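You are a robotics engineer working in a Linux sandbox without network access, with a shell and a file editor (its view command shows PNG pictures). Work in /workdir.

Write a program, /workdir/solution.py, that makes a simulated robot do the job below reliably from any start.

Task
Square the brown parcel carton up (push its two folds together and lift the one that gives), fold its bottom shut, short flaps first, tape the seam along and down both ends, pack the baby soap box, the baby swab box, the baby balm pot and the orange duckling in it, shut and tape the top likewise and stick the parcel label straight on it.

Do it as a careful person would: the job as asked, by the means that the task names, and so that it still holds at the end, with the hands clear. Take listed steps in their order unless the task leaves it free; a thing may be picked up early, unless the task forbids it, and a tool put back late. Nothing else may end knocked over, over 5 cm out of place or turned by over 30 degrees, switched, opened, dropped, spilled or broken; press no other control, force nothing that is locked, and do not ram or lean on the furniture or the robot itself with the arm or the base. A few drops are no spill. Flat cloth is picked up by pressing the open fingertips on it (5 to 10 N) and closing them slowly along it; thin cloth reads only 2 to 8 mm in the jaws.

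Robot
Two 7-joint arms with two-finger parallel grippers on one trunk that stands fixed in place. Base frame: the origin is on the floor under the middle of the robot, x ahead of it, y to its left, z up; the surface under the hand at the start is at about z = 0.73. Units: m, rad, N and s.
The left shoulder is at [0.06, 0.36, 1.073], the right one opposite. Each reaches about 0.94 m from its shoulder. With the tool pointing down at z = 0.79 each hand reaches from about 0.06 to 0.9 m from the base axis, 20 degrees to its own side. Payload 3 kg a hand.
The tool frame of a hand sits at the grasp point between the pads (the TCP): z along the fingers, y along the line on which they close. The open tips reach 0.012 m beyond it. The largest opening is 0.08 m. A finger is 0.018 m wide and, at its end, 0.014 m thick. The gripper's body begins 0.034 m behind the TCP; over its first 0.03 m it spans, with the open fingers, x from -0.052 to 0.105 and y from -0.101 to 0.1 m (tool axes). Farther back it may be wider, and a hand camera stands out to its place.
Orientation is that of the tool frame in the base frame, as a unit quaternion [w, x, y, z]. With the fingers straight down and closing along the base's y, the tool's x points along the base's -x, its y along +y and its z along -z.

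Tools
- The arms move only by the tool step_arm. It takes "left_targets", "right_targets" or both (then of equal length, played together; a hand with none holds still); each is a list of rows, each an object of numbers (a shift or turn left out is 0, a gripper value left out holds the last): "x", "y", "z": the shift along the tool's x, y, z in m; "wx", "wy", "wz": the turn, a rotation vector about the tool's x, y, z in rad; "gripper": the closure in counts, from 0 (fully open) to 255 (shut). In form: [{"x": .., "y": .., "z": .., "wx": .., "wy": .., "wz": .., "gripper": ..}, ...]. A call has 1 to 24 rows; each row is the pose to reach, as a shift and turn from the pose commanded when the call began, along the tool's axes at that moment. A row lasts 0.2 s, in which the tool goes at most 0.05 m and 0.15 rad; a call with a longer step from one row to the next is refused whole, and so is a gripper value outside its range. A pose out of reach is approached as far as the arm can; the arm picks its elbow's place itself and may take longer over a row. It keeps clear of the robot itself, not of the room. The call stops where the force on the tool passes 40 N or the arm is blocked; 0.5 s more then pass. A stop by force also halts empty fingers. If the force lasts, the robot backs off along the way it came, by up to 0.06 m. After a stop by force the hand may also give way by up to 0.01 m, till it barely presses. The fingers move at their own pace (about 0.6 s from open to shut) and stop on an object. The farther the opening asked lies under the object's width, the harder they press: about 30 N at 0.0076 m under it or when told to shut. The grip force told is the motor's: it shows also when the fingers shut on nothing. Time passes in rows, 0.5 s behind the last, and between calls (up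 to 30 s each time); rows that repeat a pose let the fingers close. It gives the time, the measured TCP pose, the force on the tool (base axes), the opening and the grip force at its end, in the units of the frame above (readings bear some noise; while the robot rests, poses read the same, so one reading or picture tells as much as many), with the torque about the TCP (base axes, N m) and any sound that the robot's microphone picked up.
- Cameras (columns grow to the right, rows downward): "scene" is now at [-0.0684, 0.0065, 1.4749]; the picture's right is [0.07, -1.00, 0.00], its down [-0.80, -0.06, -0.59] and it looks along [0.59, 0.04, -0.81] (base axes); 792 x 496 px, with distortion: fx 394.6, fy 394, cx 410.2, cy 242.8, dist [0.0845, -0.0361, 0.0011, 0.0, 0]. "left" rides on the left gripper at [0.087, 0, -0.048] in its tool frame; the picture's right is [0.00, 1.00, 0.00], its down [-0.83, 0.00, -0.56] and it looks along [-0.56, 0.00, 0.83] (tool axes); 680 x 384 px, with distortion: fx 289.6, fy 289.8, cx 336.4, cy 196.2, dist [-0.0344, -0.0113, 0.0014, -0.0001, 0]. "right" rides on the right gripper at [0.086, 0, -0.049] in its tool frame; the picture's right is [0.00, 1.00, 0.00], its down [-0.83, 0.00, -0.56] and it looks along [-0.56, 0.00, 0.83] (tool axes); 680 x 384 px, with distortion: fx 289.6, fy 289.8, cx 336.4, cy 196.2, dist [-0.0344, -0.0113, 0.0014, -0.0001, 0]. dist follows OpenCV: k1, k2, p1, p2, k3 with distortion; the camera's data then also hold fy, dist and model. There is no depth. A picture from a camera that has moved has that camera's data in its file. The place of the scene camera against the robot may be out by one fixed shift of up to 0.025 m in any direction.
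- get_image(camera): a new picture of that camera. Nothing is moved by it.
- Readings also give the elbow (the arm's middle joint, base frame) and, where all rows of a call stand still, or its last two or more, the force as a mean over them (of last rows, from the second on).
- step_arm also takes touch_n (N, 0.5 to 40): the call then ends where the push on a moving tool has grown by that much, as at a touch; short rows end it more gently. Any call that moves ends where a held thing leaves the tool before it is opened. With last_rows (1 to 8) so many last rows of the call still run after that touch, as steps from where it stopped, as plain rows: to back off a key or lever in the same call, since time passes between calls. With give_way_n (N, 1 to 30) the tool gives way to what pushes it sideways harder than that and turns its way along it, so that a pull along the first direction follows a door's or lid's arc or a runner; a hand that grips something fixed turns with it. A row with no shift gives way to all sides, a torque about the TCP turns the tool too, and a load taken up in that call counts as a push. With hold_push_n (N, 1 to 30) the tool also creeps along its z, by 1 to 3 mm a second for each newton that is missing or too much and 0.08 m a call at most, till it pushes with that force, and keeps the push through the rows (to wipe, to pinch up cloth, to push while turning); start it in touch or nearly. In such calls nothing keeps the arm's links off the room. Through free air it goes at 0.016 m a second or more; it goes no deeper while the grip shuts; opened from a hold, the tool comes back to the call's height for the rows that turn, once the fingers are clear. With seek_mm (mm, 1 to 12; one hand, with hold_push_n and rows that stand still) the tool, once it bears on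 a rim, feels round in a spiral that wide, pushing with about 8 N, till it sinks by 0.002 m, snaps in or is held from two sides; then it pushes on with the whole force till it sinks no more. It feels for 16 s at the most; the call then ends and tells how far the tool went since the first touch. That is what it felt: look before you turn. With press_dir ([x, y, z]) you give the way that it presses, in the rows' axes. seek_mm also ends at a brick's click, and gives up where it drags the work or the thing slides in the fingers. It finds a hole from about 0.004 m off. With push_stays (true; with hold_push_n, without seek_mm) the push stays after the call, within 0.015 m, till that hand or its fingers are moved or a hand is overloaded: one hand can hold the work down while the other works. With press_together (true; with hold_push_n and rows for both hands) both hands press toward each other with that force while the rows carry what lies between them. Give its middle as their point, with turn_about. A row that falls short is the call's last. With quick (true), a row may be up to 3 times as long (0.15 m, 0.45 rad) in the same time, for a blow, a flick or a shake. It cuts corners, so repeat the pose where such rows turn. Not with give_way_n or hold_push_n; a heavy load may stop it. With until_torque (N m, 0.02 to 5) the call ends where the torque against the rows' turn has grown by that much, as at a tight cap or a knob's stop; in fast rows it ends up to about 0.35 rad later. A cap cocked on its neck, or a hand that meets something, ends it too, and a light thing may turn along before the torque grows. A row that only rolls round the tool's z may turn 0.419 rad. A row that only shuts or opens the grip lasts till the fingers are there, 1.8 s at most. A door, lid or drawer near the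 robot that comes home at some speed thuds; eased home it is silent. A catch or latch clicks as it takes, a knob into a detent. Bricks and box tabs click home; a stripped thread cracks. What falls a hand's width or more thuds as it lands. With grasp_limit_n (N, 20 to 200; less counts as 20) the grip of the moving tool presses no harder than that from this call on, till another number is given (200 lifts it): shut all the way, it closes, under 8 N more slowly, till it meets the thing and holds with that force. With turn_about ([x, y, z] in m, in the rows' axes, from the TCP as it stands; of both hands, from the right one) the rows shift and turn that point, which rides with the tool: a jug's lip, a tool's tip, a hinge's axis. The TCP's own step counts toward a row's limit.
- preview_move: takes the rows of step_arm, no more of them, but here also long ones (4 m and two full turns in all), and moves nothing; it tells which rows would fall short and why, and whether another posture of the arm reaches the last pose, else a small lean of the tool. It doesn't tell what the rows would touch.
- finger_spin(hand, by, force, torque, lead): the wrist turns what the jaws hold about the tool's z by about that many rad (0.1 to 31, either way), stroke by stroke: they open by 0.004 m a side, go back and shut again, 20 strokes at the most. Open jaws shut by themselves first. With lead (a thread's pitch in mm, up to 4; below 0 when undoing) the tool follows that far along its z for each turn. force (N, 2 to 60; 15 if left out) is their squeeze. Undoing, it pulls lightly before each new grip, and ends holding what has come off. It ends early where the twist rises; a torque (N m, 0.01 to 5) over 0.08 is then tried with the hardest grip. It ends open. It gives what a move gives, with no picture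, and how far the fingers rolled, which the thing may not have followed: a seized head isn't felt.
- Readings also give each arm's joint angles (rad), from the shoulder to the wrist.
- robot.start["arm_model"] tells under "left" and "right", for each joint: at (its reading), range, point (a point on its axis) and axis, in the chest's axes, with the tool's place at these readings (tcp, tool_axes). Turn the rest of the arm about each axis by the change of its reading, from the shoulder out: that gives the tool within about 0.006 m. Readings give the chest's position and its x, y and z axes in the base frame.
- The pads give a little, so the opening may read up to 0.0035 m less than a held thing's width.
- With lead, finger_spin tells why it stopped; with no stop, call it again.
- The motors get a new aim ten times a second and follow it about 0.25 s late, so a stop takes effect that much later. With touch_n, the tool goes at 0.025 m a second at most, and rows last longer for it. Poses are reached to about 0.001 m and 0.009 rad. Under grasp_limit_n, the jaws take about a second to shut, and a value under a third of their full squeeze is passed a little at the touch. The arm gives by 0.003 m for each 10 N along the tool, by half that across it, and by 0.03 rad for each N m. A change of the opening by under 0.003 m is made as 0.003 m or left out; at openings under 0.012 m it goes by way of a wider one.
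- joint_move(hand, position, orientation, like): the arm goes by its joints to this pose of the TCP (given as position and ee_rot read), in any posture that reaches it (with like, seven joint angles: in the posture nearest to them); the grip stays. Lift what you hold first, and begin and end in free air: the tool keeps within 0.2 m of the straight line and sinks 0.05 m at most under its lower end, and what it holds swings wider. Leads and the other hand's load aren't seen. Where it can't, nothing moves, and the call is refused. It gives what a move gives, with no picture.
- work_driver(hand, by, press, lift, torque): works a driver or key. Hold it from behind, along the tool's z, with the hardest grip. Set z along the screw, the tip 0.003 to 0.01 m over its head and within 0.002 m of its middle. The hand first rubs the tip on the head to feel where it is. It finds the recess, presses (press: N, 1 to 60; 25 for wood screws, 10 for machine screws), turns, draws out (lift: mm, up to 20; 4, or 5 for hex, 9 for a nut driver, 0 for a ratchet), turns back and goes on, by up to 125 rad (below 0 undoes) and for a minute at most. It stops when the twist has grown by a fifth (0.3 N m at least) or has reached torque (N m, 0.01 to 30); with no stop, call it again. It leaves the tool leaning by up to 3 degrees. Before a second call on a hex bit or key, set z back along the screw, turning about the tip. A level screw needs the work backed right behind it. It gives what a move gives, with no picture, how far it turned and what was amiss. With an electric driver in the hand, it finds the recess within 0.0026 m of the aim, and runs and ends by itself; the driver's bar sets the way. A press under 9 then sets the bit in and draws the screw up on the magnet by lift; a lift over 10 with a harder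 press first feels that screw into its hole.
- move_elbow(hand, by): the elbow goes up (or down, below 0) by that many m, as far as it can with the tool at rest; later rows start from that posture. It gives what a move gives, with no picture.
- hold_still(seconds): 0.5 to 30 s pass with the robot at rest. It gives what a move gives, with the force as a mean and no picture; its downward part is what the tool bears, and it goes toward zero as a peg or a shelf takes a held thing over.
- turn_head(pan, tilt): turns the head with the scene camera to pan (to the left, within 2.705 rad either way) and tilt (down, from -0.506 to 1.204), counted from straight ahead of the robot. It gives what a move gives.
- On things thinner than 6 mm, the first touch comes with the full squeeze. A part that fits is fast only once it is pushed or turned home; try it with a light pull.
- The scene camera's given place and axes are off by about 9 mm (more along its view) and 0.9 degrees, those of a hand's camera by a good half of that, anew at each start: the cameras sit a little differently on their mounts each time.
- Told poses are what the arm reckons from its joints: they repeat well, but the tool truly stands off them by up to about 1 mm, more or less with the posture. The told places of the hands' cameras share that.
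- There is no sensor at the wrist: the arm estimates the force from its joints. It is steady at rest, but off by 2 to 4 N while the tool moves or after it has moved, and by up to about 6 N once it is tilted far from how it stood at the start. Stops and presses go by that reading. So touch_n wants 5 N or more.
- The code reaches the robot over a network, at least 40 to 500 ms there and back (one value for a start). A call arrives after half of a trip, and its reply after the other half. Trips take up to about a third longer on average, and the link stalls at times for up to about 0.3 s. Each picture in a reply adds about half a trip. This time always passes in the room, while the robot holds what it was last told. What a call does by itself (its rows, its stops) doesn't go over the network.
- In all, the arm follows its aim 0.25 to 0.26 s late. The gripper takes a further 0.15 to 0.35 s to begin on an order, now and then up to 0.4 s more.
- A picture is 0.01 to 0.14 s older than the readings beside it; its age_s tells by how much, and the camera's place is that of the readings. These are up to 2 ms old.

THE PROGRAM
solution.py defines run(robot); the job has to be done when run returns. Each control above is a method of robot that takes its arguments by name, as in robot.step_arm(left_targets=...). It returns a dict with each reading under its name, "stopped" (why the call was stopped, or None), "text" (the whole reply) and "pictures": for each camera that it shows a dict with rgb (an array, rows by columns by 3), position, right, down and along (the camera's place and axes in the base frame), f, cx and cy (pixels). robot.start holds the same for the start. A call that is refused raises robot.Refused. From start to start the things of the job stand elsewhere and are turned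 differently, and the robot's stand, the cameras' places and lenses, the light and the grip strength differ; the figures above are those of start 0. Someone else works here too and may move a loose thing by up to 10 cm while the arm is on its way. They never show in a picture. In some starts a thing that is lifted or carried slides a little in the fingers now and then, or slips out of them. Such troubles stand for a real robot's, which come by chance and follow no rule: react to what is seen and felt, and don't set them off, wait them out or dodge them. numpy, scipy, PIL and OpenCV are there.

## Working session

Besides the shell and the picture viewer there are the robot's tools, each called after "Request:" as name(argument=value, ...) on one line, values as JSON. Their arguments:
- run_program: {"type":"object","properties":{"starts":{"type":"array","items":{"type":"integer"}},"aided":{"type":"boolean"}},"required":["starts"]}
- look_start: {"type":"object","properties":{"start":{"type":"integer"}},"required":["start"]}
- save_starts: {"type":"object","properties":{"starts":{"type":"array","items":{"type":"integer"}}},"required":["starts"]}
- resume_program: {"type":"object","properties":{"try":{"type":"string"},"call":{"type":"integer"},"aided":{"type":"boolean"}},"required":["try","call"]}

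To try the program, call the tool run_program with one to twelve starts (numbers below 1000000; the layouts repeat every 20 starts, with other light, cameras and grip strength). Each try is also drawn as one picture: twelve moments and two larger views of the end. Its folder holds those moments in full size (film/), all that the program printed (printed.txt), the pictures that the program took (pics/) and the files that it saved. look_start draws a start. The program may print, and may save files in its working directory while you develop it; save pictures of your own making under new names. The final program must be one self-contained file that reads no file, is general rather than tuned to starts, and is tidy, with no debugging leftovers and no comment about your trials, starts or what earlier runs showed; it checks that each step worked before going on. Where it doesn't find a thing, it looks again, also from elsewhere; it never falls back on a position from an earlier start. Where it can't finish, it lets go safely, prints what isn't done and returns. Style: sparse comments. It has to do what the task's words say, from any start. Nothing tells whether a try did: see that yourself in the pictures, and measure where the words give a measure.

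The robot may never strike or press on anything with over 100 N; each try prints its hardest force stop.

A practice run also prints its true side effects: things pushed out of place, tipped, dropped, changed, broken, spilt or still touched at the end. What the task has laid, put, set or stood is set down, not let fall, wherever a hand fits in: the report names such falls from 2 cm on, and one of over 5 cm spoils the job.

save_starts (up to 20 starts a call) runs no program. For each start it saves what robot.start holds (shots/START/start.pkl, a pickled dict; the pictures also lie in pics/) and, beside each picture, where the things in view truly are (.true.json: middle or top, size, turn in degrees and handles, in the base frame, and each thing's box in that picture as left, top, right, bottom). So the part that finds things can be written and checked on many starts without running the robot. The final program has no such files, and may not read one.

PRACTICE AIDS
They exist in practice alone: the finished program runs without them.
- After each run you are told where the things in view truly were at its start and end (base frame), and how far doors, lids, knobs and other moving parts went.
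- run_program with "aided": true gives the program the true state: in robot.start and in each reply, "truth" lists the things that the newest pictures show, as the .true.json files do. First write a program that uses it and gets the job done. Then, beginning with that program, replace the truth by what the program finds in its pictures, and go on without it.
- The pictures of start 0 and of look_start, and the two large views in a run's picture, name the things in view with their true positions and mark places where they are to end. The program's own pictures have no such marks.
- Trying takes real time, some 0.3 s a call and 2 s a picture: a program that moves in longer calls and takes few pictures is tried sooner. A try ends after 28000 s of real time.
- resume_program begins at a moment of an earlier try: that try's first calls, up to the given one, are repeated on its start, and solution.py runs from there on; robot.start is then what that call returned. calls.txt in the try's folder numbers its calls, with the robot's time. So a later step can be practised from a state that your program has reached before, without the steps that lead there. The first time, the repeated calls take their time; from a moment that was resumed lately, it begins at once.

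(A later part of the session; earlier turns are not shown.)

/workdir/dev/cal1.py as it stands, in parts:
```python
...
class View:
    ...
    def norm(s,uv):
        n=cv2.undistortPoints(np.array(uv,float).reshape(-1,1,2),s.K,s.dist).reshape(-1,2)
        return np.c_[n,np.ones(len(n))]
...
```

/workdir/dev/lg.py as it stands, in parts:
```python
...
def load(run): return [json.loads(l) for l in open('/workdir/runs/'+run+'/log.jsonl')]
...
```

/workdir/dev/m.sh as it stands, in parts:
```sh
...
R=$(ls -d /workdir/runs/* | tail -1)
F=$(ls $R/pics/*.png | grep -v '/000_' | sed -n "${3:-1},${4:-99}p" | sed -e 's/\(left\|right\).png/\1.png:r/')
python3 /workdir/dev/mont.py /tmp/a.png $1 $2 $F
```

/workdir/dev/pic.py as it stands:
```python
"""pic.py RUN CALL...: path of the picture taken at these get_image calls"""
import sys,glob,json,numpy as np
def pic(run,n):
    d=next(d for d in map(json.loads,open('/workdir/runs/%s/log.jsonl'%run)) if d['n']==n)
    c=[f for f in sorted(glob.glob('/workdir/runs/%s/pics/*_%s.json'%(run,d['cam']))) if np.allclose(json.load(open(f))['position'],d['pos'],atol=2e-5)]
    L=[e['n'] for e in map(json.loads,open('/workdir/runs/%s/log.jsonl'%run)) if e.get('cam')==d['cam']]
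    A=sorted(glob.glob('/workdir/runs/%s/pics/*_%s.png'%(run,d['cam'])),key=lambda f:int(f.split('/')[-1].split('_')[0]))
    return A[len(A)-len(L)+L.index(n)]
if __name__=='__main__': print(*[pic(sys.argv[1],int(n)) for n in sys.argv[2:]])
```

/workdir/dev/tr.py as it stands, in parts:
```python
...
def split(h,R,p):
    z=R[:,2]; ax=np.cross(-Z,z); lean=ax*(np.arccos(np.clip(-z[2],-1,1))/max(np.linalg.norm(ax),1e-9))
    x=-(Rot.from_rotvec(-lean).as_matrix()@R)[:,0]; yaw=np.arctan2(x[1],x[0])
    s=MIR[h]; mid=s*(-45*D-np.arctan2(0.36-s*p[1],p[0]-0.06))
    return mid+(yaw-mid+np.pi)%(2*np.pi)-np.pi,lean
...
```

Request:
run_program(starts=[200,201,202,203,204,205,206,207,208,209])

```text
start 200: the program ran to its end; ended at 1590 s after 687 calls; force stops 0; side effects: none; picture: runs/107_start200/film.png
truly, at the start (base frame, m): brown parcel carton middle [0.424, -0.065, 0.732], turned -23.0 degrees; baby soap box middle [0.461, 0.292, 0.754], turned -127.0 degrees; brown parcel carton inside top [0.404, -0.111, 0.808], turned -23.0 degrees; baby swab box middle [0.33, 0.246, 0.759], turned -117.0 degrees; baby balm pot middle [0.386, 0.338, 0.758], turned 149.0 degrees; orange duckling middle [0.405, 0.2, 0.761], turned 79.0 degrees; parcel label middle [0.627, 0.282, 0.805], turned -103.0 degrees; brown parcel carton back bottom flap middle [0.525, -0.21, 0.741], turned to 0.0 degrees (shut 90.0, open 0.0); brown parcel carton back wall middle [0.562, -0.124, 0.741], turned to 178.0 degrees (shut 90.0, open 0.0); brown parcel carton back top flap middle [0.599, -0.038, 0.741], turned to 0.0 degrees (shut 90.0, open 0.0); brown parcel carton front bottom flap middle [0.387, -0.151, 0.732], turned to 0.0 degrees (shut 90.0, open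 0.0); blue tape gun middle [0.422, -0.377, 0.759], turned 1.0 degrees; brown parcel carton left bottom flap middle [0.361, -0.136, 0.738], turned to 0.0 degrees (shut 90.0, open 0.0); brown parcel carton left wall middle [0.396, -0.053, 0.738], turned to 2.0 degrees (shut 90.0, open 0.0); gift board middle [0.396, 0.267, 0.734], turned 149.0 degrees; brown parcel carton front top flap middle [0.461, 0.021, 0.732], turned to 0.0 degrees (shut 90.0, open 0.0)
truly, at the end (base frame, m): brown parcel carton middle [0.442, -0.23, 0.787], turned 165.0 degrees; parcel label middle [0.475, -0.127, 0.845], turned -105.0 degrees; blue tape gun middle [0.423, -0.377, 0.759], turned 1.0 degrees
truly, parts that move: brown parcel carton back bottom flap turns from 90 (shut) to 0 (open) degrees: 0 at the start, -14.1 to 90.3 on the way, 90 at the end; brown parcel carton back wall turns from 90 (shut) to 0 (open) degrees: 178 at the start, 45 to 178 on the way, 90.3 at the end; brown parcel carton back top flap turns from 90 (shut) to 0 (open) degrees: 0 at the start, -79.5 to 90.3 on the way, 90.1 at the end; brown parcel carton front bottom flap turns from 90 (shut) to 0 (open) degrees: 0 at the start, -1 to 90.3 on the way, 90 at the end; brown parcel carton left bottom flap turns from 90 (shut) to 0 (open) degrees: 0 at the start, 0 to 113.3 on the way, 89.7 at the end; brown parcel carton left wall turns from 90 (shut) to 0 (open) degrees: 2 at the start, 2 to 135 on the way, 89.7 at the end; brown parcel carton front top flap turns from 90 (shut) to 0 (open) degrees: 0 at the start, -80.2 to 90.3 on the way, 90.1 at the end; brown parcel carton right bottom flap turns from 90 (shut) to 0 (open) degrees: -0 at the start, -0.1 to 114.3 on the way, 89.7 at the end
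The parcel is packed, taped and labelled.

start 201: the program ran to its end; ended at 1639 s after 804 calls; force stops 0; side effects: none; picture: runs/107_start201/film.png
truly, at the start (base frame, m): brown parcel carton middle [0.42, -0.332, 0.732], turned -24.0 degrees; baby soap box middle [0.4, 0.111, 0.754], turned -51.0 degrees; brown parcel carton inside top [0.4, -0.378, 0.808], turned -24.0 degrees; baby swab box middle [0.413, -0.027, 0.759], turned -41.0 degrees; baby balm pot middle [0.337, 0.049, 0.758], turned -135.0 degrees; orange duckling middle [0.475, 0.035, 0.761], turned 155.0 degrees; parcel label middle [0.617, 0.084, 0.805], turned -96.0 degrees; blue tape gun middle [0.422, -0.579, 0.759], turned -1.0 degrees; brown parcel carton back bottom flap middle [0.52, -0.479, 0.741], turned to 0.0 degrees (shut 90.0, open 0.0); brown parcel carton front bottom flap middle [0.382, -0.418, 0.732], turned to 0.0 degrees (shut 90.0, open 0.0); brown parcel carton left bottom flap middle [0.357, -0.402, 0.738], turned to 0.0 degrees (shut 90.0, open 0.0); brown parcel carton back wall middle [0.558, -0.393, 0.741], turned to 178.0 degrees (shut 90.0, open 0.0); brown parcel carton left wall middle [0.393, -0.32, 0.738], turned to 2.0 degrees (shut 90.0, open 0.0); gift board middle [0.408, 0.042, 0.734], turned -135.0 degrees; brown parcel carton back top flap middle [0.595, -0.307, 0.741], turned to 0.0 degrees (shut 90.0, open 0.0); brown parcel carton front top flap middle [0.458, -0.246, 0.732], turned to 0.0 degrees (shut 90.0, open 0.0)
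truly, at the end (base frame, m): brown parcel carton middle [0.445, -0.315, 0.787], turned 165.0 degrees; parcel label middle [0.472, -0.212, 0.845], turned -105.0 degrees; blue tape gun middle [0.421, -0.58, 0.759], turned 0.0 degrees; brown parcel carton front top flap middle [0.455, -0.278, 0.843], turned to 90.1 degrees (shut 90.0, open 0.0)
truly, parts that move: brown parcel carton back bottom flap turns from 90 (shut) to 0 (open) degrees: 0 at the start, -13.1 to 90.3 on the way, 90 at the end; brown parcel carton front bottom flap turns from 90 (shut) to 0 (open) degrees: 0 at the start, -0.3 to 90.3 on the way, 90 at the end; brown parcel carton left bottom flap turns from 90 (shut) to 0 (open) degrees: 0 at the start, 0 to 113.1 on the way, 89.7 at the end; brown parcel carton back wall turns from 90 (shut) to 0 (open) degrees: 178 at the start, 45 to 178 on the way, 90.2 at the end; brown parcel carton left wall turns from 90 (shut) to 0 (open) degrees: 2 at the start, 2 to 135 on the way, 89.8 at the end; brown parcel carton back top flap turns from 90 (shut) to 0 (open) degrees: 0 at the start, -80.2 to 90.3 on the way, 90.2 at the end; brown parcel carton front top flap turns from 90 (shut) to 0 (open) degrees: 0 at the start, -79.7 to 90.3 on the way, 90.1 at the end; brown parcel carton left top flap turns from 90 (shut) to 0 (open) degrees: 0 at the start, -80.9 to 115.4 on the way, 89.9 at the end
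While trying to pack the baby soap box: the baby soap box has been moved
The parcel is packed, taped and labelled.

start 202: the program ran to its end; ended at 2017 s after 893 calls; force stops 1, the hardest at 40 N; side effects: none; picture: runs/107_start202/film.png
truly, at the start (base frame, m): brown parcel carton middle [0.546, -0.271, 0.732], turned 28.0 degrees; baby soap box middle [0.502, 0.198, 0.754], turned 25.0 degrees; brown parcel carton inside top [0.57, -0.315, 0.808], turned 28.0 degrees; baby swab box middle [0.639, 0.177, 0.759], turned 35.0 degrees; baby balm pot middle [0.547, 0.122, 0.758], turned -59.0 degrees; orange duckling middle [0.594, 0.253, 0.761], turned -129.0 degrees; parcel label middle [0.81, 0.045, 0.805], turned -84.0 degrees; gift board middle [0.571, 0.189, 0.734], turned -59.0 degrees; brown parcel carton left wall middle [0.52, -0.285, 0.738], turned to 2.0 degrees (shut 90.0, open 0.0); brown parcel carton left bottom flap middle [0.562, -0.365, 0.738], turned to 0.0 degrees (shut 90.0, open 0.0); brown parcel carton left top flap middle [0.477, -0.206, 0.738], turned to 0.0 degrees (shut 90.0, open 0.0); brown parcel carton front bottom flap middle [0.591, -0.354, 0.732], turned to 0.0 degrees (shut 90.0, open 0.0); brown parcel carton front top flap middle [0.502, -0.189, 0.732], turned to 0.0 degrees (shut 90.0, open 0.0); brown parcel carton back wall middle [0.678, -0.2, 0.741], turned to 178.0 degrees (shut 90.0, open 0.0); brown parcel carton back bottom flap middle [0.723, -0.283, 0.741], turned to 0.0 degrees (shut 90.0, open 0.0); brown parcel carton back top flap middle [0.634, -0.118, 0.741], turned to 0.0 degrees (shut 90.0, open 0.0)
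truly, at the end (base frame, m): brown parcel carton middle [0.456, -0.229, 0.787], turned 165.0 degrees; parcel label middle [0.491, -0.127, 0.845], turned -105.0 degrees; blue tape gun middle [0.584, -0.584, 0.759], turned -1.0 degrees
truly, parts that move: brown parcel carton left wall turns from 90 (shut) to 0 (open) degrees: 2 at the start, 2 to 135 on the way, 89.6 at the end; brown parcel carton left bottom flap turns from 90 (shut) to 0 (open) degrees: 0 at the start, 0 to 113 on the way, 89.7 at the end; brown parcel carton left top flap turns from 90 (shut) to 0 (open) degrees: 0 at the start, -81.1 to 111.4 on the way, 89.7 at the end; brown parcel carton front bottom flap turns from 90 (shut) to 0 (open) degrees: 0 at the start, -0.4 to 90.3 on the way, 90 at the end; brown parcel carton front top flap turns from 90 (shut) to 0 (open) degrees: 0 at the start, -79.6 to 90.3 on the way, 89.7 at the end; brown parcel carton back wall turns from 90 (shut) to 0 (open) degrees: 178 at the start, 45 to 178 on the way, 90.4 at the end; brown parcel carton back bottom flap turns from 90 (shut) to 0 (open) degrees: 0 at the start, -16.8 to 90.3 on the way, 90 at the end; brown parcel carton back top flap turns from 90 (shut) to 0 (open) degrees: 0 at the start, -79.7 to 90.3 on the way, 89.8 at the end
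While trying to tape the bottom: stopped in row 14 (right hand): the held thing left the tool; the commanded pose is now the measured one
While trying to tape the bottom: stopped in row 2 (right hand): the force on the tool passed its limit at 40 N (the readings are from after the stop); the commanded pose is now the measured one
While trying to pack the baby soap box: stopped in row 8 (left hand): the held thing left the tool; the commanded pose is now the measured one
The parcel is packed, taped and labelled.

start 203: the program ran to its end; ended at 1470 s after 671 calls; force stops 0; side effects: none; picture: runs/107_start203/film.png
truly, at the start (base frame, m): brown parcel carton middle [0.449, -0.151, 0.732], turned 6.0 degrees; baby soap box middle [0.328, 0.264, 0.754], turned 49.0 degrees; brown parcel carton inside top [0.454, -0.201, 0.808], turned 6.0 degrees; baby swab box middle [0.462, 0.3, 0.759], turned 59.0 degrees; baby balm pot middle [0.4, 0.213, 0.758], turned -35.0 degrees; orange duckling middle [0.39, 0.351, 0.761], turned -105.0 degrees; parcel label middle [0.613, 0.196, 0.805], turned -104.0 degrees; label feeder middle [0.639, 0.19, 0.767], turned -104.0 degrees; parcel leaflet middle [0.829, -0.249, 0.863], turned -98.0 degrees; brown parcel carton back bottom flap middle [0.608, -0.23, 0.741], turned to 0.0 degrees (shut 90.0, open 0.0); brown parcel carton back wall middle [0.599, -0.137, 0.741], turned to 178.0 degrees (shut 90.0, open 0.0); gift board middle [0.395, 0.284, 0.734], turned -35.0 degrees; brown parcel carton back top flap middle [0.589, -0.043, 0.741], turned to 0.0 degrees (shut 90.0, open 0.0); brown parcel carton front bottom flap middle [0.459, -0.245, 0.732], turned to 0.0 degrees (shut 90.0, open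 0.0); brown parcel carton left bottom flap middle [0.428, -0.244, 0.738], turned to 0.0 degrees (shut 90.0, open 0.0); brown parcel carton left wall middle [0.419, -0.154, 0.738], turned to 2.0 degrees (shut 90.0, open 0.0)
truly, at the end (base frame, m): brown parcel carton middle [0.442, -0.23, 0.787], turned 165.0 degrees; parcel label middle [0.476, -0.129, 0.846], turned -105.0 degrees; blue tape gun middle [0.419, -0.459, 0.759], turned -6.0 degrees; gift board middle [0.395, 0.284, 0.734], turned -35.0 degrees
truly, parts that move: brown parcel carton back bottom flap turns from 90 (shut) to 0 (open) degrees: 0 at the start, -14.7 to 90.3 on the way, 90 at the end; brown parcel carton back wall turns from 90 (shut) to 0 (open) degrees: 178 at the start, 45 to 178 on the way, 90.4 at the end; brown parcel carton back top flap turns from 90 (shut) to 0 (open) degrees: 0 at the start, -79.7 to 90.3 on the way, 90.2 at the end; brown parcel carton front bottom flap turns from 90 (shut) to 0 (open) degrees: 0 at the start, -0.1 to 90.3 on the way, 90 at the end; brown parcel carton left bottom flap turns from 90 (shut) to 0 (open) degrees: 0 at the start, 0 to 113.4 on the way, 89.7 at the end; brown parcel carton left wall turns from 90 (shut) to 0 (open) degrees: 2 at the start, 2 to 135 on the way, 89.6 at the end; brown parcel carton left top flap turns from 90 (shut) to 0 (open) degrees: 0 at the start, -80.3 to 111.5 on the way, 89.9 at the end; brown parcel carton front top flap turns from 90 (shut) to 0 (open) degrees: 0 at the start, -79.9 to 90.3 on the way, 90.2 at the end
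The parcel is packed, taped and labelled.

start 204: the program ran to its end; ended at 1541 s after 702 calls; force stops 0; side effects: none; picture: runs/107_start204/film.png
truly, at the start (base frame, m): brown parcel carton middle [0.494, -0.246, 0.732], turned 9.0 degrees; baby soap box middle [0.547, 0.275, 0.754], turned -97.0 degrees; brown parcel carton inside top [0.502, -0.295, 0.808], turned 9.0 degrees; baby swab box middle [0.457, 0.17, 0.759], turned -87.0 degrees; baby balm pot middle [0.459, 0.277, 0.758], turned 179.0 degrees; orange duckling middle [0.545, 0.168, 0.761], turned 109.0 degrees; parcel label middle [0.697, 0.198, 0.805], turned -92.0 degrees; brown parcel carton left wall middle [0.465, -0.251, 0.738], turned to 2.0 degrees (shut 90.0, open 0.0); brown parcel carton left top flap middle [0.45, -0.163, 0.738], turned to 0.0 degrees (shut 90.0, open 0.0); brown parcel carton front top flap middle [0.479, -0.154, 0.732], turned to 0.0 degrees (shut 90.0, open 0.0); brown parcel carton left bottom flap middle [0.479, -0.34, 0.738], turned to 0.0 degrees (shut 90.0, open 0.0); brown parcel carton front bottom flap middle [0.509, -0.339, 0.732], turned to 0.0 degrees (shut 90.0, open 0.0); brown parcel carton back wall middle [0.642, -0.222, 0.741], turned to 178.0 degrees (shut 90.0, open 0.0); brown parcel carton back top flap middle [0.627, -0.13, 0.741], turned to 0.0 degrees (shut 90.0, open 0.0); brown parcel carton back bottom flap middle [0.657, -0.315, 0.741], turned to 0.0 degrees (shut 90.0, open 0.0); brown parcel carton right top flap middle [0.657, -0.129, 0.734], turned to -0.0 degrees (shut 90.0, open 0.0)
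truly, at the end (base frame, m): brown parcel carton middle [0.443, -0.23, 0.787], turned 165.0 degrees; parcel label middle [0.471, -0.128, 0.845], turned -106.0 degrees; blue tape gun middle [0.539, -0.478, 0.759], turned 0.0 degrees
truly, parts that move: brown parcel carton left wall turns from 90 (shut) to 0 (open) degrees: 2 at the start, 2 to 135 on the way, 89.6 at the end; brown parcel carton left top flap turns from 90 (shut) to 0 (open) degrees: 0 at the start, -80.7 to 110.9 on the way, 89.9 at the end; brown parcel carton front top flap turns from 90 (shut) to 0 (open) degrees: 0 at the start, -80.2 to 90.3 on the way, 90.1 at the end; brown parcel carton left bottom flap turns from 90 (shut) to 0 (open) degrees: 0 at the start, 0 to 112.1 on the way, 89.7 at the end; brown parcel carton front bottom flap turns from 90 (shut) to 0 (open) degrees: 0 at the start, -0.7 to 90.3 on the way, 90 at the end; brown parcel carton back wall turns from 90 (shut) to 0 (open) degrees: 178 at the start, 45 to 178 on the way, 90.4 at the end; brown parcel carton back top flap turns from 90 (shut) to 0 (open) degrees: 0 at the start, -79.9 to 90.3 on the way, 90.2 at the end; brown parcel carton back bottom flap turns from 90 (shut) to 0 (open) degrees: 0 at the start, -15 to 90.3 on the way, 90 at the end
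While trying to tape the bottom: the carton has been moved
While trying to pack the baby soap box: stopped in row 6 (left hand): the held thing left the tool; the commanded pose is now the measured one
The parcel is packed, taped and labelled.

start 205: the program ran to its end; ended at 1406 s after 687 calls; force stops 0; side effects: none; picture: runs/107_start205/film.png
truly, at the start (base frame, m): brown parcel carton middle [0.363, -0.131, 0.732], turned 0.0 degrees; baby soap box middle [0.385, 0.268, 0.754], turned -38.0 degrees; brown parcel carton inside top [0.363, -0.18, 0.808], turned 0.0 degrees; baby swab box middle [0.43, 0.137, 0.759], turned -28.0 degrees; baby balm pot middle [0.339, 0.194, 0.758], turned -122.0 degrees; orange duckling middle [0.476, 0.212, 0.761], turned 168.0 degrees; parcel label middle [0.613, 0.176, 0.805], turned -76.0 degrees; label feeder middle [0.638, 0.182, 0.767], turned -76.0 degrees; gift board middle [0.409, 0.203, 0.734], turned -122.0 degrees; brown parcel carton back bottom flap middle [0.513, -0.225, 0.741], turned to 0.0 degrees (shut 90.0, open 0.0); brown parcel carton back wall middle [0.513, -0.131, 0.741], turned to 178.0 degrees (shut 90.0, open 0.0); blue tape gun middle [0.435, -0.472, 0.759], turned -11.0 degrees; parcel leaflet middle [0.872, -0.145, 0.863], turned -83.0 degrees; brown parcel carton front bottom flap middle [0.363, -0.225, 0.732], turned to 0.0 degrees (shut 90.0, open 0.0); brown parcel carton back top flap middle [0.513, -0.037, 0.741], turned to 0.0 degrees (shut 90.0, open 0.0); brown parcel carton right top flap middle [0.543, -0.041, 0.734], turned to -0.0 degrees (shut 90.0, open 0.0)
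truly, at the end (base frame, m): brown parcel carton middle [0.44, -0.229, 0.787], turned 165.0 degrees; parcel label middle [0.467, -0.125, 0.845], turned -105.0 degrees; blue tape gun middle [0.435, -0.471, 0.759], turned -10.0 degrees
truly, parts that move: brown parcel carton back bottom flap turns from 90 (shut) to 0 (open) degrees: 0 at the start, -18.2 to 90.3 on the way, 90 at the end; brown parcel carton back wall turns from 90 (shut) to 0 (open) degrees: 178 at the start, 45 to 178 on the way, 90.3 at the end; brown parcel carton front bottom flap turns from 90 (shut) to 0 (open) degrees: 0 at the start, -0.5 to 90.3 on the way, 90 at the end; brown parcel carton back top flap turns from 90 (shut) to 0 (open) degrees: 0 at the start, -79.2 to 90.3 on the way, 90.2 at the end; brown parcel carton right top flap turns from 90 (shut) to 0 (open) degrees: -0 at the start, -80.3 to 111.8 on the way, 89.9 at the end; brown parcel carton left bottom flap turns from 90 (shut) to 0 (open) degrees: 0 at the start, 0 to 113.1 on the way, 89.7 at the end; brown parcel carton left wall turns from 90 (shut) to 0 (open) degrees: 2 at the start, 2 to 135 on the way, 89.7 at the end; brown parcel carton front top flap turns from 90 (shut) to 0 (open) degrees: 0 at the start, -79.9 to 90.3 on the way, 90.1 at the end
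The parcel is packed, taped and labelled.

start 206: the program ran to its end; ended at 1675 s after 723 calls; force stops 0; side effects: none; picture: runs/107_start206/film.png
truly, at the start (base frame, m): brown parcel carton middle [0.532, -0.016, 0.732], turned -10.0 degrees; baby soap box middle [0.502, 0.373, 0.754], turned -58.0 degrees; brown parcel carton inside top [0.523, -0.065, 0.808], turned -10.0 degrees; baby swab box middle [0.499, 0.234, 0.759], turned -48.0 degrees; baby balm pot middle [0.433, 0.318, 0.758], turned -142.0 degrees; orange duckling middle [0.569, 0.289, 0.761], turned 148.0 degrees; parcel label middle [0.717, 0.199, 0.805], turned -74.0 degrees; brown parcel carton back bottom flap middle [0.662, -0.136, 0.741], turned to 0.0 degrees (shut 90.0, open 0.0); brown parcel carton back wall middle [0.679, -0.043, 0.741], turned to 178.0 degrees (shut 90.0, open 0.0); brown parcel carton front bottom flap middle [0.515, -0.108, 0.732], turned to 0.0 degrees (shut 90.0, open 0.0); label feeder middle [0.742, 0.206, 0.767], turned -74.0 degrees; gift board middle [0.503, 0.303, 0.734], turned -142.0 degrees; brown parcel carton back top flap middle [0.696, 0.049, 0.741], turned to 0.0 degrees (shut 90.0, open 0.0); brown parcel carton left bottom flap middle [0.486, -0.099, 0.738], turned to 0.0 degrees (shut 90.0, open 0.0); brown parcel carton left wall middle [0.502, -0.011, 0.738], turned to 2.0 degrees (shut 90.0, open 0.0); parcel leaflet middle [0.984, -0.1, 0.863], turned -87.0 degrees
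truly, at the end (base frame, m): brown parcel carton middle [0.442, -0.23, 0.787], turned 165.0 degrees; parcel label middle [0.473, -0.129, 0.845], turned -106.0 degrees; gift board middle [0.503, 0.303, 0.734], turned -142.0 degrees; blue tape gun middle [0.57, -0.415, 0.759], turned -22.0 degrees
truly, parts that move: brown parcel carton back bottom flap turns from 90 (shut) to 0 (open) degrees: 0 at the start, -14.2 to 90.3 on the way, 90 at the end; brown parcel carton back wall turns from 90 (shut) to 0 (open) degrees: 178 at the start, 45 to 178 on the way, 90.4 at the end; brown parcel carton front bottom flap turns from 90 (shut) to 0 (open) degrees: 0 at the start, -1.3 to 90.3 on the way, 90 at the end; brown parcel carton back top flap turns from 90 (shut) to 0 (open) degrees: 0 at the start, -80.5 to 90.3 on the way, 90.2 at the end; brown parcel carton left bottom flap turns from 90 (shut) to 0 (open) degrees: 0 at the start, 0 to 114.2 on the way, 89.7 at the end; brown parcel carton left wall turns from 90 (shut) to 0 (open) degrees: 2 at the start, 2 to 135 on the way, 89.6 at the end; brown parcel carton left top flap turns from 90 (shut) to 0 (open) degrees: 0 at the start, -81 to 112.4 on the way, 89.9 at the end; brown parcel carton front top flap turns from 90 (shut) to 0 (open) degrees: 0 at the start, -79 to 90.3 on the way, 90.1 at the end
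While trying to pack the baby soap box: the baby soap box has been moved
The parcel is packed, taped and labelled.

start 207: the program ran to its end; ended at 1516 s after 686 calls; force stops 0; side effects: none; picture: runs/107_start207/film.png
truly, at the start (base frame, m): brown parcel carton middle [0.432, -0.179, 0.732], turned 21.0 degrees; baby soap box middle [0.371, 0.173, 0.754], turned 33.0 degrees; brown parcel carton inside top [0.45, -0.225, 0.808], turned 21.0 degrees; baby swab box middle [0.509, 0.172, 0.759], turned 43.0 degrees; baby balm pot middle [0.426, 0.105, 0.758], turned -51.0 degrees; orange duckling middle [0.454, 0.24, 0.761], turned -121.0 degrees; parcel label middle [0.726, 0.147, 0.805], turned -113.0 degrees; brown parcel carton back bottom flap middle [0.606, -0.213, 0.741], turned to 0.0 degrees (shut 90.0, open 0.0); brown parcel carton back wall middle [0.572, -0.125, 0.741], turned to 178.0 degrees (shut 90.0, open 0.0); brown parcel carton front bottom flap middle [0.466, -0.267, 0.732], turned to 0.0 degrees (shut 90.0, open 0.0); brown parcel carton left bottom flap middle [0.436, -0.274, 0.738], turned to 0.0 degrees (shut 90.0, open 0.0); brown parcel carton left wall middle [0.404, -0.19, 0.738], turned to 2.0 degrees (shut 90.0, open 0.0); label feeder middle [0.75, 0.136, 0.767], turned -113.0 degrees; brown parcel carton back top flap middle [0.539, -0.038, 0.741], turned to 0.0 degrees (shut 90.0, open 0.0); brown parcel carton right top flap middle [0.568, -0.03, 0.734], turned to -0.0 degrees (shut 90.0, open 0.0); brown parcel carton front top flap middle [0.399, -0.091, 0.732], turned to 0.0 degrees (shut 90.0, open 0.0)
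truly, at the end (base frame, m): brown parcel carton middle [0.445, -0.232, 0.787], turned 165.0 degrees; parcel label middle [0.477, -0.132, 0.845], turned -104.0 degrees; blue tape gun middle [0.5, -0.472, 0.759], turned 18.0 degrees
truly, parts that move: brown parcel carton back bottom flap turns from 90 (shut) to 0 (open) degrees: 0 at the start, -24.4 to 90.3 on the way, 90 at the end; brown parcel carton back wall turns from 90 (shut) to 0 (open) degrees: 178 at the start, 45 to 178 on the way, 90.9 at the end; brown parcel carton front bottom flap turns from 90 (shut) to 0 (open) degrees: 0 at the start, 0 to 90.3 on the way, 90 at the end; brown parcel carton left bottom flap turns from 90 (shut) to 0 (open) degrees: 0 at the start, 0 to 113.2 on the way, 89.7 at the end; brown parcel carton left wall turns from 90 (shut) to 0 (open) degrees: 2 at the start, 2 to 135 on the way, 89.1 at the end; brown parcel carton back top flap turns from 90 (shut) to 0 (open) degrees: 0 at the start, -80.7 to 90.3 on the way, 90.2 at the end; brown parcel carton right top flap turns from 90 (shut) to 0 (open) degrees: -0 at the start, -81.1 to 114.1 on the way, 89.9 at the end; brown parcel carton front top flap turns from 90 (shut) to 0 (open) degrees: 0 at the start, -79 to 90.3 on the way, 90.1 at the end
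While trying to stick the label on: the carton has been moved
The parcel is packed, taped and labelled.

start 208: the program ran to its end; ended at 1403 s after 682 calls; force stops 0; side effects: none; picture: runs/107_start208/film.png
truly, at the start (base frame, m): brown parcel carton middle [0.467, -0.281, 0.732], turned -15.0 degrees; baby soap box middle [0.479, 0.072, 0.754], turned 152.0 degrees; brown parcel carton inside top [0.454, -0.329, 0.808], turned -15.0 degrees; baby swab box middle [0.413, 0.193, 0.759], turned 162.0 degrees; baby balm pot middle [0.512, 0.153, 0.758], turned 68.0 degrees; orange duckling middle [0.38, 0.112, 0.761], turned -2.0 degrees; parcel label middle [0.717, 0.096, 0.805], turned -85.0 degrees; gift board middle [0.444, 0.132, 0.734], turned 68.0 degrees; blue tape gun middle [0.504, -0.521, 0.759], turned -26.0 degrees; label feeder middle [0.743, 0.098, 0.767], turned -85.0 degrees; brown parcel carton back bottom flap middle [0.587, -0.411, 0.741], turned to 0.0 degrees (shut 90.0, open 0.0); brown parcel carton front bottom flap middle [0.442, -0.372, 0.732], turned to 0.0 degrees (shut 90.0, open 0.0); brown parcel carton left bottom flap middle [0.414, -0.36, 0.738], turned to 0.0 degrees (shut 90.0, open 0.0); brown parcel carton back wall middle [0.611, -0.321, 0.741], turned to 178.0 degrees (shut 90.0, open 0.0); brown parcel carton left wall middle [0.438, -0.273, 0.738], turned to 2.0 degrees (shut 90.0, open 0.0); brown parcel carton left top flap middle [0.461, -0.186, 0.738], turned to 0.0 degrees (shut 90.0, open 0.0)
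truly, at the end (base frame, m): brown parcel carton middle [0.441, -0.23, 0.788], turned 165.0 degrees; parcel label middle [0.471, -0.129, 0.846], turned -105.0 degrees; blue tape gun middle [0.503, -0.522, 0.759], turned -25.0 degrees
truly, parts that move: brown parcel carton back bottom flap turns from 90 (shut) to 0 (open) degrees: 0 at the start, -24.8 to 90.3 on the way, 89.8 at the end; brown parcel carton front bottom flap turns from 90 (shut) to 0 (open) degrees: 0 at the start, -0.3 to 90.3 on the way, 89.8 at the end; brown parcel carton left bottom flap turns from 90 (shut) to 0 (open) degrees: 0 at the start, 0 to 113.6 on the way, 89.7 at the end; brown parcel carton back wall turns from 90 (shut) to 0 (open) degrees: 178 at the start, 45 to 178 on the way, 90.4 at the end; brown parcel carton left wall turns from 90 (shut) to 0 (open) degrees: 2 at the start, 2 to 135 on the way, 89.6 at the end; brown parcel carton left top flap turns from 90 (shut) to 0 (open) degrees: 0 at the start, -81.3 to 112.4 on the way, 89.7 at the end; brown parcel carton back top flap turns from 90 (shut) to 0 (open) degrees: 0 at the start, -79.6 to 90.3 on the way, 89.5 at the end; brown parcel carton right top flap turns from 90 (shut) to 0 (open) degrees: -0 at the start, -81.1 to 114 on the way, 89.7 at the end
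The parcel is packed, taped and labelled.

start 209: the program ran to its end; ended at 1507 s after 709 calls; force stops 0; side effects: none; picture: runs/107_start209/film.png
truly, at the start (base frame, m): brown parcel carton middle [0.401, -0.064, 0.732], turned -32.0 degrees; baby soap box middle [0.336, 0.271, 0.754], turned 4.0 degrees; brown parcel carton inside top [0.375, -0.106, 0.808], turned -32.0 degrees; baby swab box middle [0.457, 0.202, 0.759], turned 14.0 degrees; baby balm pot middle [0.351, 0.184, 0.758], turned -80.0 degrees; orange duckling middle [0.442, 0.288, 0.761], turned -150.0 degrees; parcel label middle [0.589, 0.231, 0.805], turned -87.0 degrees; label feeder middle [0.615, 0.233, 0.767], turned -87.0 degrees; brown parcel carton back wall middle [0.529, -0.142, 0.741], turned to 178.0 degrees (shut 90.0, open 0.0); gift board middle [0.398, 0.237, 0.734], turned -80.0 degrees; brown parcel carton back top flap middle [0.578, -0.062, 0.741], turned to 0.0 degrees (shut 90.0, open 0.0); brown parcel carton right top flap middle [0.601, -0.081, 0.734], turned to -0.0 degrees (shut 90.0, open 0.0); brown parcel carton back bottom flap middle [0.48, -0.222, 0.741], turned to 0.0 degrees (shut 90.0, open 0.0); brown parcel carton front top flap middle [0.45, 0.016, 0.732], turned to 0.0 degrees (shut 90.0, open 0.0); brown parcel carton left wall middle [0.375, -0.048, 0.738], turned to 2.0 degrees (shut 90.0, open 0.0); parcel leaflet middle [0.85, -0.068, 0.863], turned -81.0 degrees
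truly, at the end (base frame, m): brown parcel carton middle [0.441, -0.23, 0.787], turned 165.0 degrees; parcel label middle [0.472, -0.128, 0.845], turned -105.0 degrees; blue tape gun middle [0.447, -0.414, 0.759], turned 11.0 degrees
truly, parts that move: brown parcel carton back wall turns from 90 (shut) to 0 (open) degrees: 178 at the start, 45 to 178 on the way, 90.4 at the end; brown parcel carton back top flap turns from 90 (shut) to 0 (open) degrees: 0 at the start, -80.2 to 90.3 on the way, 90.2 at the end; brown parcel carton right top flap turns from 90 (shut) to 0 (open) degrees: -0 at the start, -81 to 114 on the way, 89.9 at the end; brown parcel carton back bottom flap turns from 90 (shut) to 0 (open) degrees: 0 at the start, -13.7 to 90.3 on the way, 90 at the end; brown parcel carton front top flap turns from 90 (shut) to 0 (open) degrees: 0 at the start, -80 to 90.3 on the way, 90.2 at the end; brown parcel carton left wall turns from 90 (shut) to 0 (open) degrees: 2 at the start, 2 to 135 on the way, 89.6 at the end; brown parcel carton front bottom flap turns from 90 (shut) to 0 (open) degrees: 0 at the start, -1.3 to 90.3 on the way, 90 at the end; brown parcel carton left bottom flap turns from 90 (shut) to 0 (open) degrees: 0 at the start, 0 to 112.7 on the way, 89.7 at the end
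The parcel is packed, taped and labelled.
```

View /workdir/runs/107_start202/film.png

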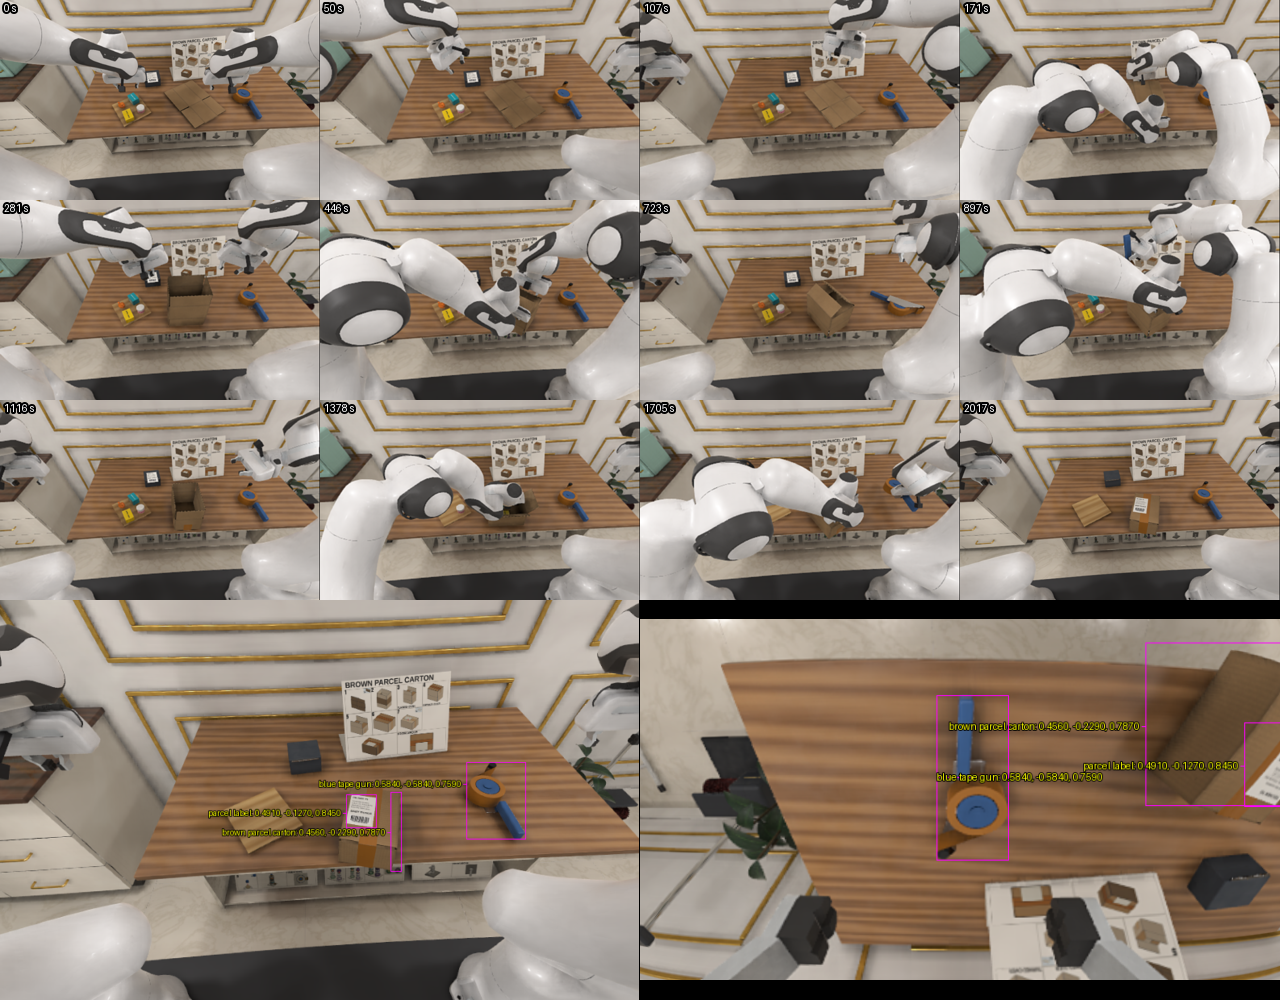

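```bash
cd /workdir && ls runs/107_start202 runs/107_start202/film && ls runs/107_start202/pics | wc -l && cat dev/ez.py | head -50 && cat dev/mont.py
```

```text
runs/107_start202:
calls.txt
film
film.png
pics
printed.txt
solution.py

runs/107_start202/film:
00_0s.png
01_50s.png
02_107s.png
03_171s.png
04_281s.png
05_446s.png
06_723s.png
07_897s.png
08_1116s.png
09_1378s.png
10_1705s.png
11_2017s.png
370
"""ez.py RUN...: zoomed pictures of the tape's ends"""
import sys,json,glob,cv2,numpy as np
sys.path.insert(0,'/workdir/dev')
from pic import pic
o=[]
for run in [d.split('/')[-1] for p in sys.argv[1:] for d in sorted(glob.glob('/workdir/runs/'+p))]:
    L=[json.loads(l) for l in open('/workdir/runs/%s/log.jsonl'%run)]; T={}
    for d in L:
        T.update(d['T'])
        if d['m']=='get_image' and 'ends_taped' in d['at']:
            f=pic(run,d['n']); J=json.load(open(f[:-3]+'json')); c=T['c']; y=np.radians(c['yaw']); u=np.array([np.cos(y),np.sin(y),0]); n=np.array([-u[1],u[0],0]); up=c['centre'][2]<0.82
            m=np.array(c['centre'])+0.0765*n*(-1 if up else 1)+[0,0,0.03]; e=np.array(J['position']); m=m+0.108*u*np.sign((e-m)@u)
            q=np.array([J['right'],J['down'],J['along']])@(m-e); px=np.array([J['cx'],J['cy']])+J['f']*q[:2]/q[2]; h=int(0.085*J['f']/q[2])
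            im=cv2.getRectSubPix(cv2.imread(f),(2*h,2*h),tuple(map(float,px))); im=cv2.resize(im,(200,200),interpolation=cv2.INTER_CUBIC); im=np.uint8(255*(im/255.)**0.65)
            cv2.putText(im,'%s %d'%(run[9:],d['n']),(4,14),0,.5,(0,255,255),1); o.append(im)
C=min(8,len(o)); o+=[o[0]*0]*(-len(o)%C)
cv2.imwrite('/tmp/ez.png',np.vstack([np.hstack(o[i:i+C]) for i in range(0,len(o),C)]))
import sys,cv2,numpy as np
# mont.py out cols scale [rot] files...
out=sys.argv[1]; cols=int(sys.argv[2]); sc=float(sys.argv[3]); fs=sys.argv[4:]
ims=[]
for f in fs:
    r=f.endswith(':r'); f=f[:-2] if r else f
    im=cv2.imread(f)
    if r: im=im[::-1,::-1].copy()
    im=cv2.resize(im,None,fx=sc,fy=sc,interpolation=cv2.INTER_CUBIC if sc>1 else cv2.INTER_AREA)
    cv2.putText(im,f.split('/')[-1][:-4],(4,14),0,0.5,(0,255,255),1)
    ims.append(im)
H=max(i.shape[0] for i in ims);W=max(i.shape[1] for i in ims)
rows=(len(ims)+cols-1)//cols
G=np.zeros((rows*H,cols*W,3),np.uint8)
for k,i in enumerate(ims): G[k//cols*H:k//cols*H+i.shape[0],k%cols*W:k%cols*W+i.shape[1]]=i
cv2.imwrite(out,G)
```

```bash
cd /workdir && head -5 runs/107_start202/calls.txt | cut -c1-220; grep -n get_image runs/107_start200/calls.txt | tail -30 | cut -c1-100 | tr '\n' ';'; cat dev/pic.py; ls runs/107_start200/pics | tail -12; python3 - <<'E'
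import cv2,glob,numpy as np
o=[]
for d in sorted(glob.glob('/workdir/runs/107_start*')):
    f=sorted(glob.glob(d+'/film/*'))[-1]; im=cv2.imread(f); print(im.shape,end='')
    im=im[90:400,200:700]; im=cv2.resize(im,None,fx=0.8,fy=0.8,interpolation=cv2.INTER_AREA); cv2.putText(im,d[-3:],(4,16),0,.6,(0,255,255),2); o.append(im)
o+=[o[0]*0]*(-len(o)%4)
cv2.imwrite('/tmp/ends.png',np.vstack([np.hstack(o[i:i+4]) for i in range(0,len(o),4)]))
E
```

```text
1 1.3 s step_arm
2 3.9 s joint_move
3 6.7 s joint_move
4 9.1 s joint_move
5 9.4 s get_image
493:493 1135.8 s get_image;497:497 1145.2 s get_image;498:498 1145.7 s get_image;519:519 1200.4 s get_image;521:521 1206.9 s get_image;525:525 1220.3 s get_image;526:526 1220.8 s get_image;535:535 1239.5 s get_image;537:537 1246.0 s get_image;540:540 1251.9 s get_image;544:544 1258.5 s get_image;550:550 1271.4 s get_image;584:584 1368.4 s get_image;588:588 1376.9 s get_image;592:592 1382.1 s get_image;596:596 1390.5 s get_image;600:600 1394.9 s get_image;604:604 1403.2 s get_image;608:608 1416.4 s get_image;609:609 1416.8 s get_image;619:619 1437.7 s get_image;623:623 1446.3 s get_image;628:628 1455.8 s get_image;632:632 1462.6 s get_image;643:643 1484.0 s get_image;661:661 1539.9 s get_image;665:665 1548.5 s get_image;669:669 1555.3 s get_image;673:673 1561.8 s get_image;685:685 1586.0 s get_image;"""pic.py RUN CALL...: path of the picture taken at these get_image calls"""
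import sys,glob,json,numpy as np
def pic(run,n):
    d=next(d for d in map(json.loads,open('/workdir/runs/%s/log.jsonl'%run)) if d['n']==n)
    c=[f for f in sorted(glob.glob('/workdir/runs/%s/pics/*_%s.json'%(run,d['cam']))) if np.allclose(json.load(open(f))['position'],d['pos'],atol=2e-5)]
    L=[e['n'] for e in map(json.loads,open('/workdir/runs/%s/log.jsonl'%run)) if e.get('cam')==d['cam']]
    A=sorted(glob.glob('/workdir/runs/%s/pics/*_%s.png'%(run,d['cam'])),key=lambda f:int(f.split('/')[-1].split('_')[0]))
    return A[len(A)-len(L)+L.index(n)]
if __name__=='__main__': print(*[pic(sys.argv[1],int(n)) for n in sys.argv[2:]])
704_left.json
704_left.png
723_right.json
723_right.png
727_right.json
727_right.png
731_right.json
731_right.png
735_right.json
735_right.png
747_right.json
747_right.png
(400, 640, 3)(400, 640, 3)(400, 640, 3)(400, 640, 3)(400, 640, 3)(400, 640, 3)(400, 640, 3)(400, 640, 3)(400, 640, 3)(400, 640, 3)
```

View /tmp/ends.png

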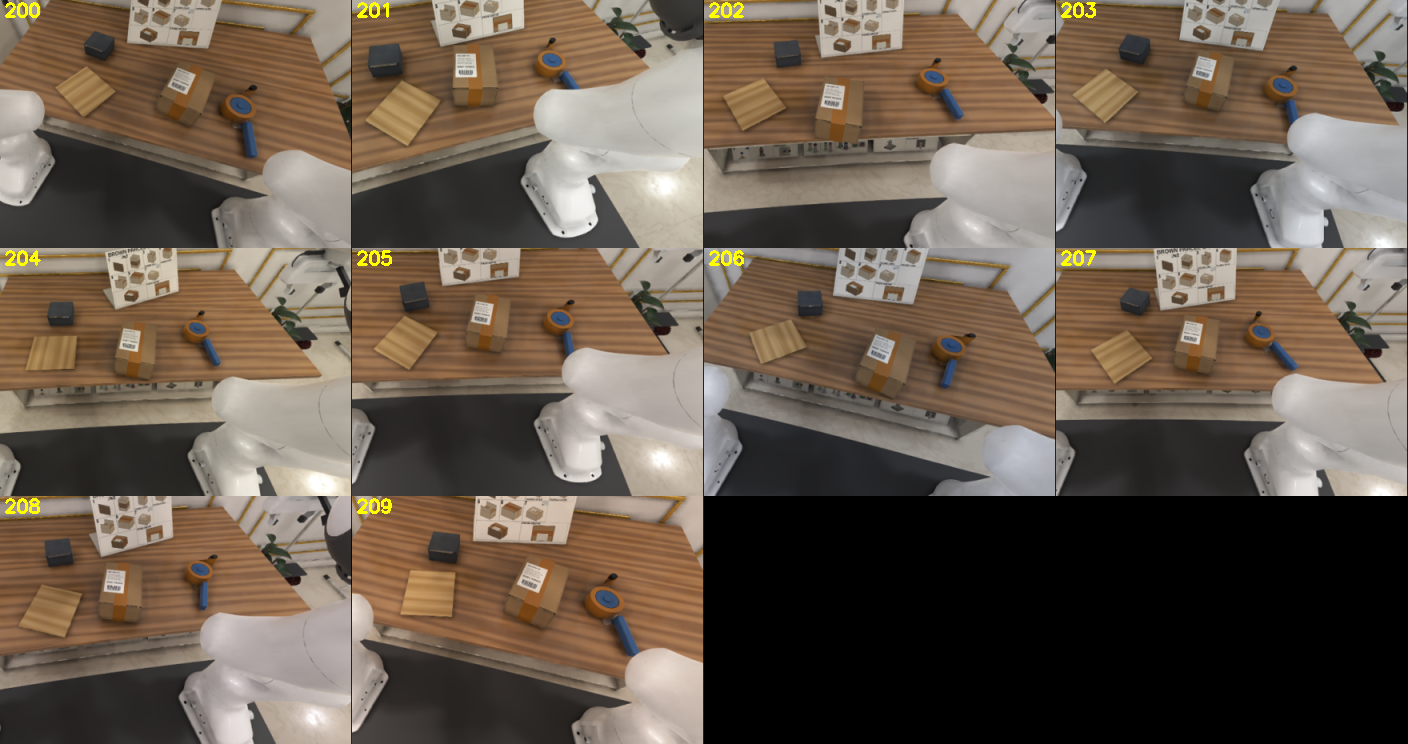

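```bash
cd /workdir && cat > dev/fin.py <<'E'
"""fin.py GLOB: tape ends and contents from the pictures of runs without a log"""
import sys,json,glob,cv2,numpy as np
rows=[]
def crop(f,J,m,half,S):
    e=np.array(J['position']); q=np.array([J['right'],J['down'],J['along']])@(m-e); px=np.array([J['cx'],J['cy']])+J['f']*q[:2]/q[2]; h=int(half*J['f']/q[2])
    im=cv2.getRectSubPix(cv2.imread(f),(2*h,2*h),tuple(map(float,px))); im=cv2.resize(im,(S,S),interpolation=cv2.INTER_CUBIC); return np.uint8(255*(im/255.)**0.65)
S=150
for d in [d for p in sys.argv[1:] for d in sorted(glob.glob('/workdir/runs/'+p))]:
    o=[];last=None
    for f in sorted(glob.glob(d+'/pics/*.png'),key=lambda f:int(f.split('/')[-1].split('_')[0])):
        if 'scene' in f: continue
        J=json.load(open(f[:-3]+'json')); e=np.array(J['position']); a=np.array(J['along']); pitch=np.degrees(np.arccos(-a[2])); h=a*(1,1,0); h/=np.linalg.norm(h)+1e-9
        for cam,H in (('right',0.22),('left',0.17)):
            for rim in (0.9165,0.8435):
                if cam in f and abs(e[2]-rim-H)<0.003 and abs(pitch-6-np.degrees(np.arctan2(0.14,H)))<1.5:
                    im=crop(f,J,e+0.14*h-(H+0.015)*np.array([0,0,1]),0.085,S); cv2.putText(im,d[-3:]+' '+f.split('/')[-1][:5],(4,14),0,.45,(0,255,255),1); o.append(im)
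        if 'left' in f and abs(e[2]-1.09)<0.003 and abs(pitch-6)<1.5: last=crop(f,J,e-np.array([0,0,0.3]),0.12,S)
    if last is not None: o.insert(0,last)
    rows.append(o)
C=max(map(len,rows)); B=np.zeros((S,S,3),np.uint8)
rows=[np.hstack(o+[B]*(C-len(o))) for o in rows]
if len(rows)>6:
    rows+=[rows[0]*0]*(len(rows)%2); n=len(rows)//2; G=np.hstack([np.vstack(rows[:n]),np.vstack(rows[n:])])
else: G=np.vstack(rows)
cv2.imwrite('/tmp/fin.png',G); print(G.shape)
E
python3 dev/fin.py '107*'
```

```text
(750, 2400, 3)
```

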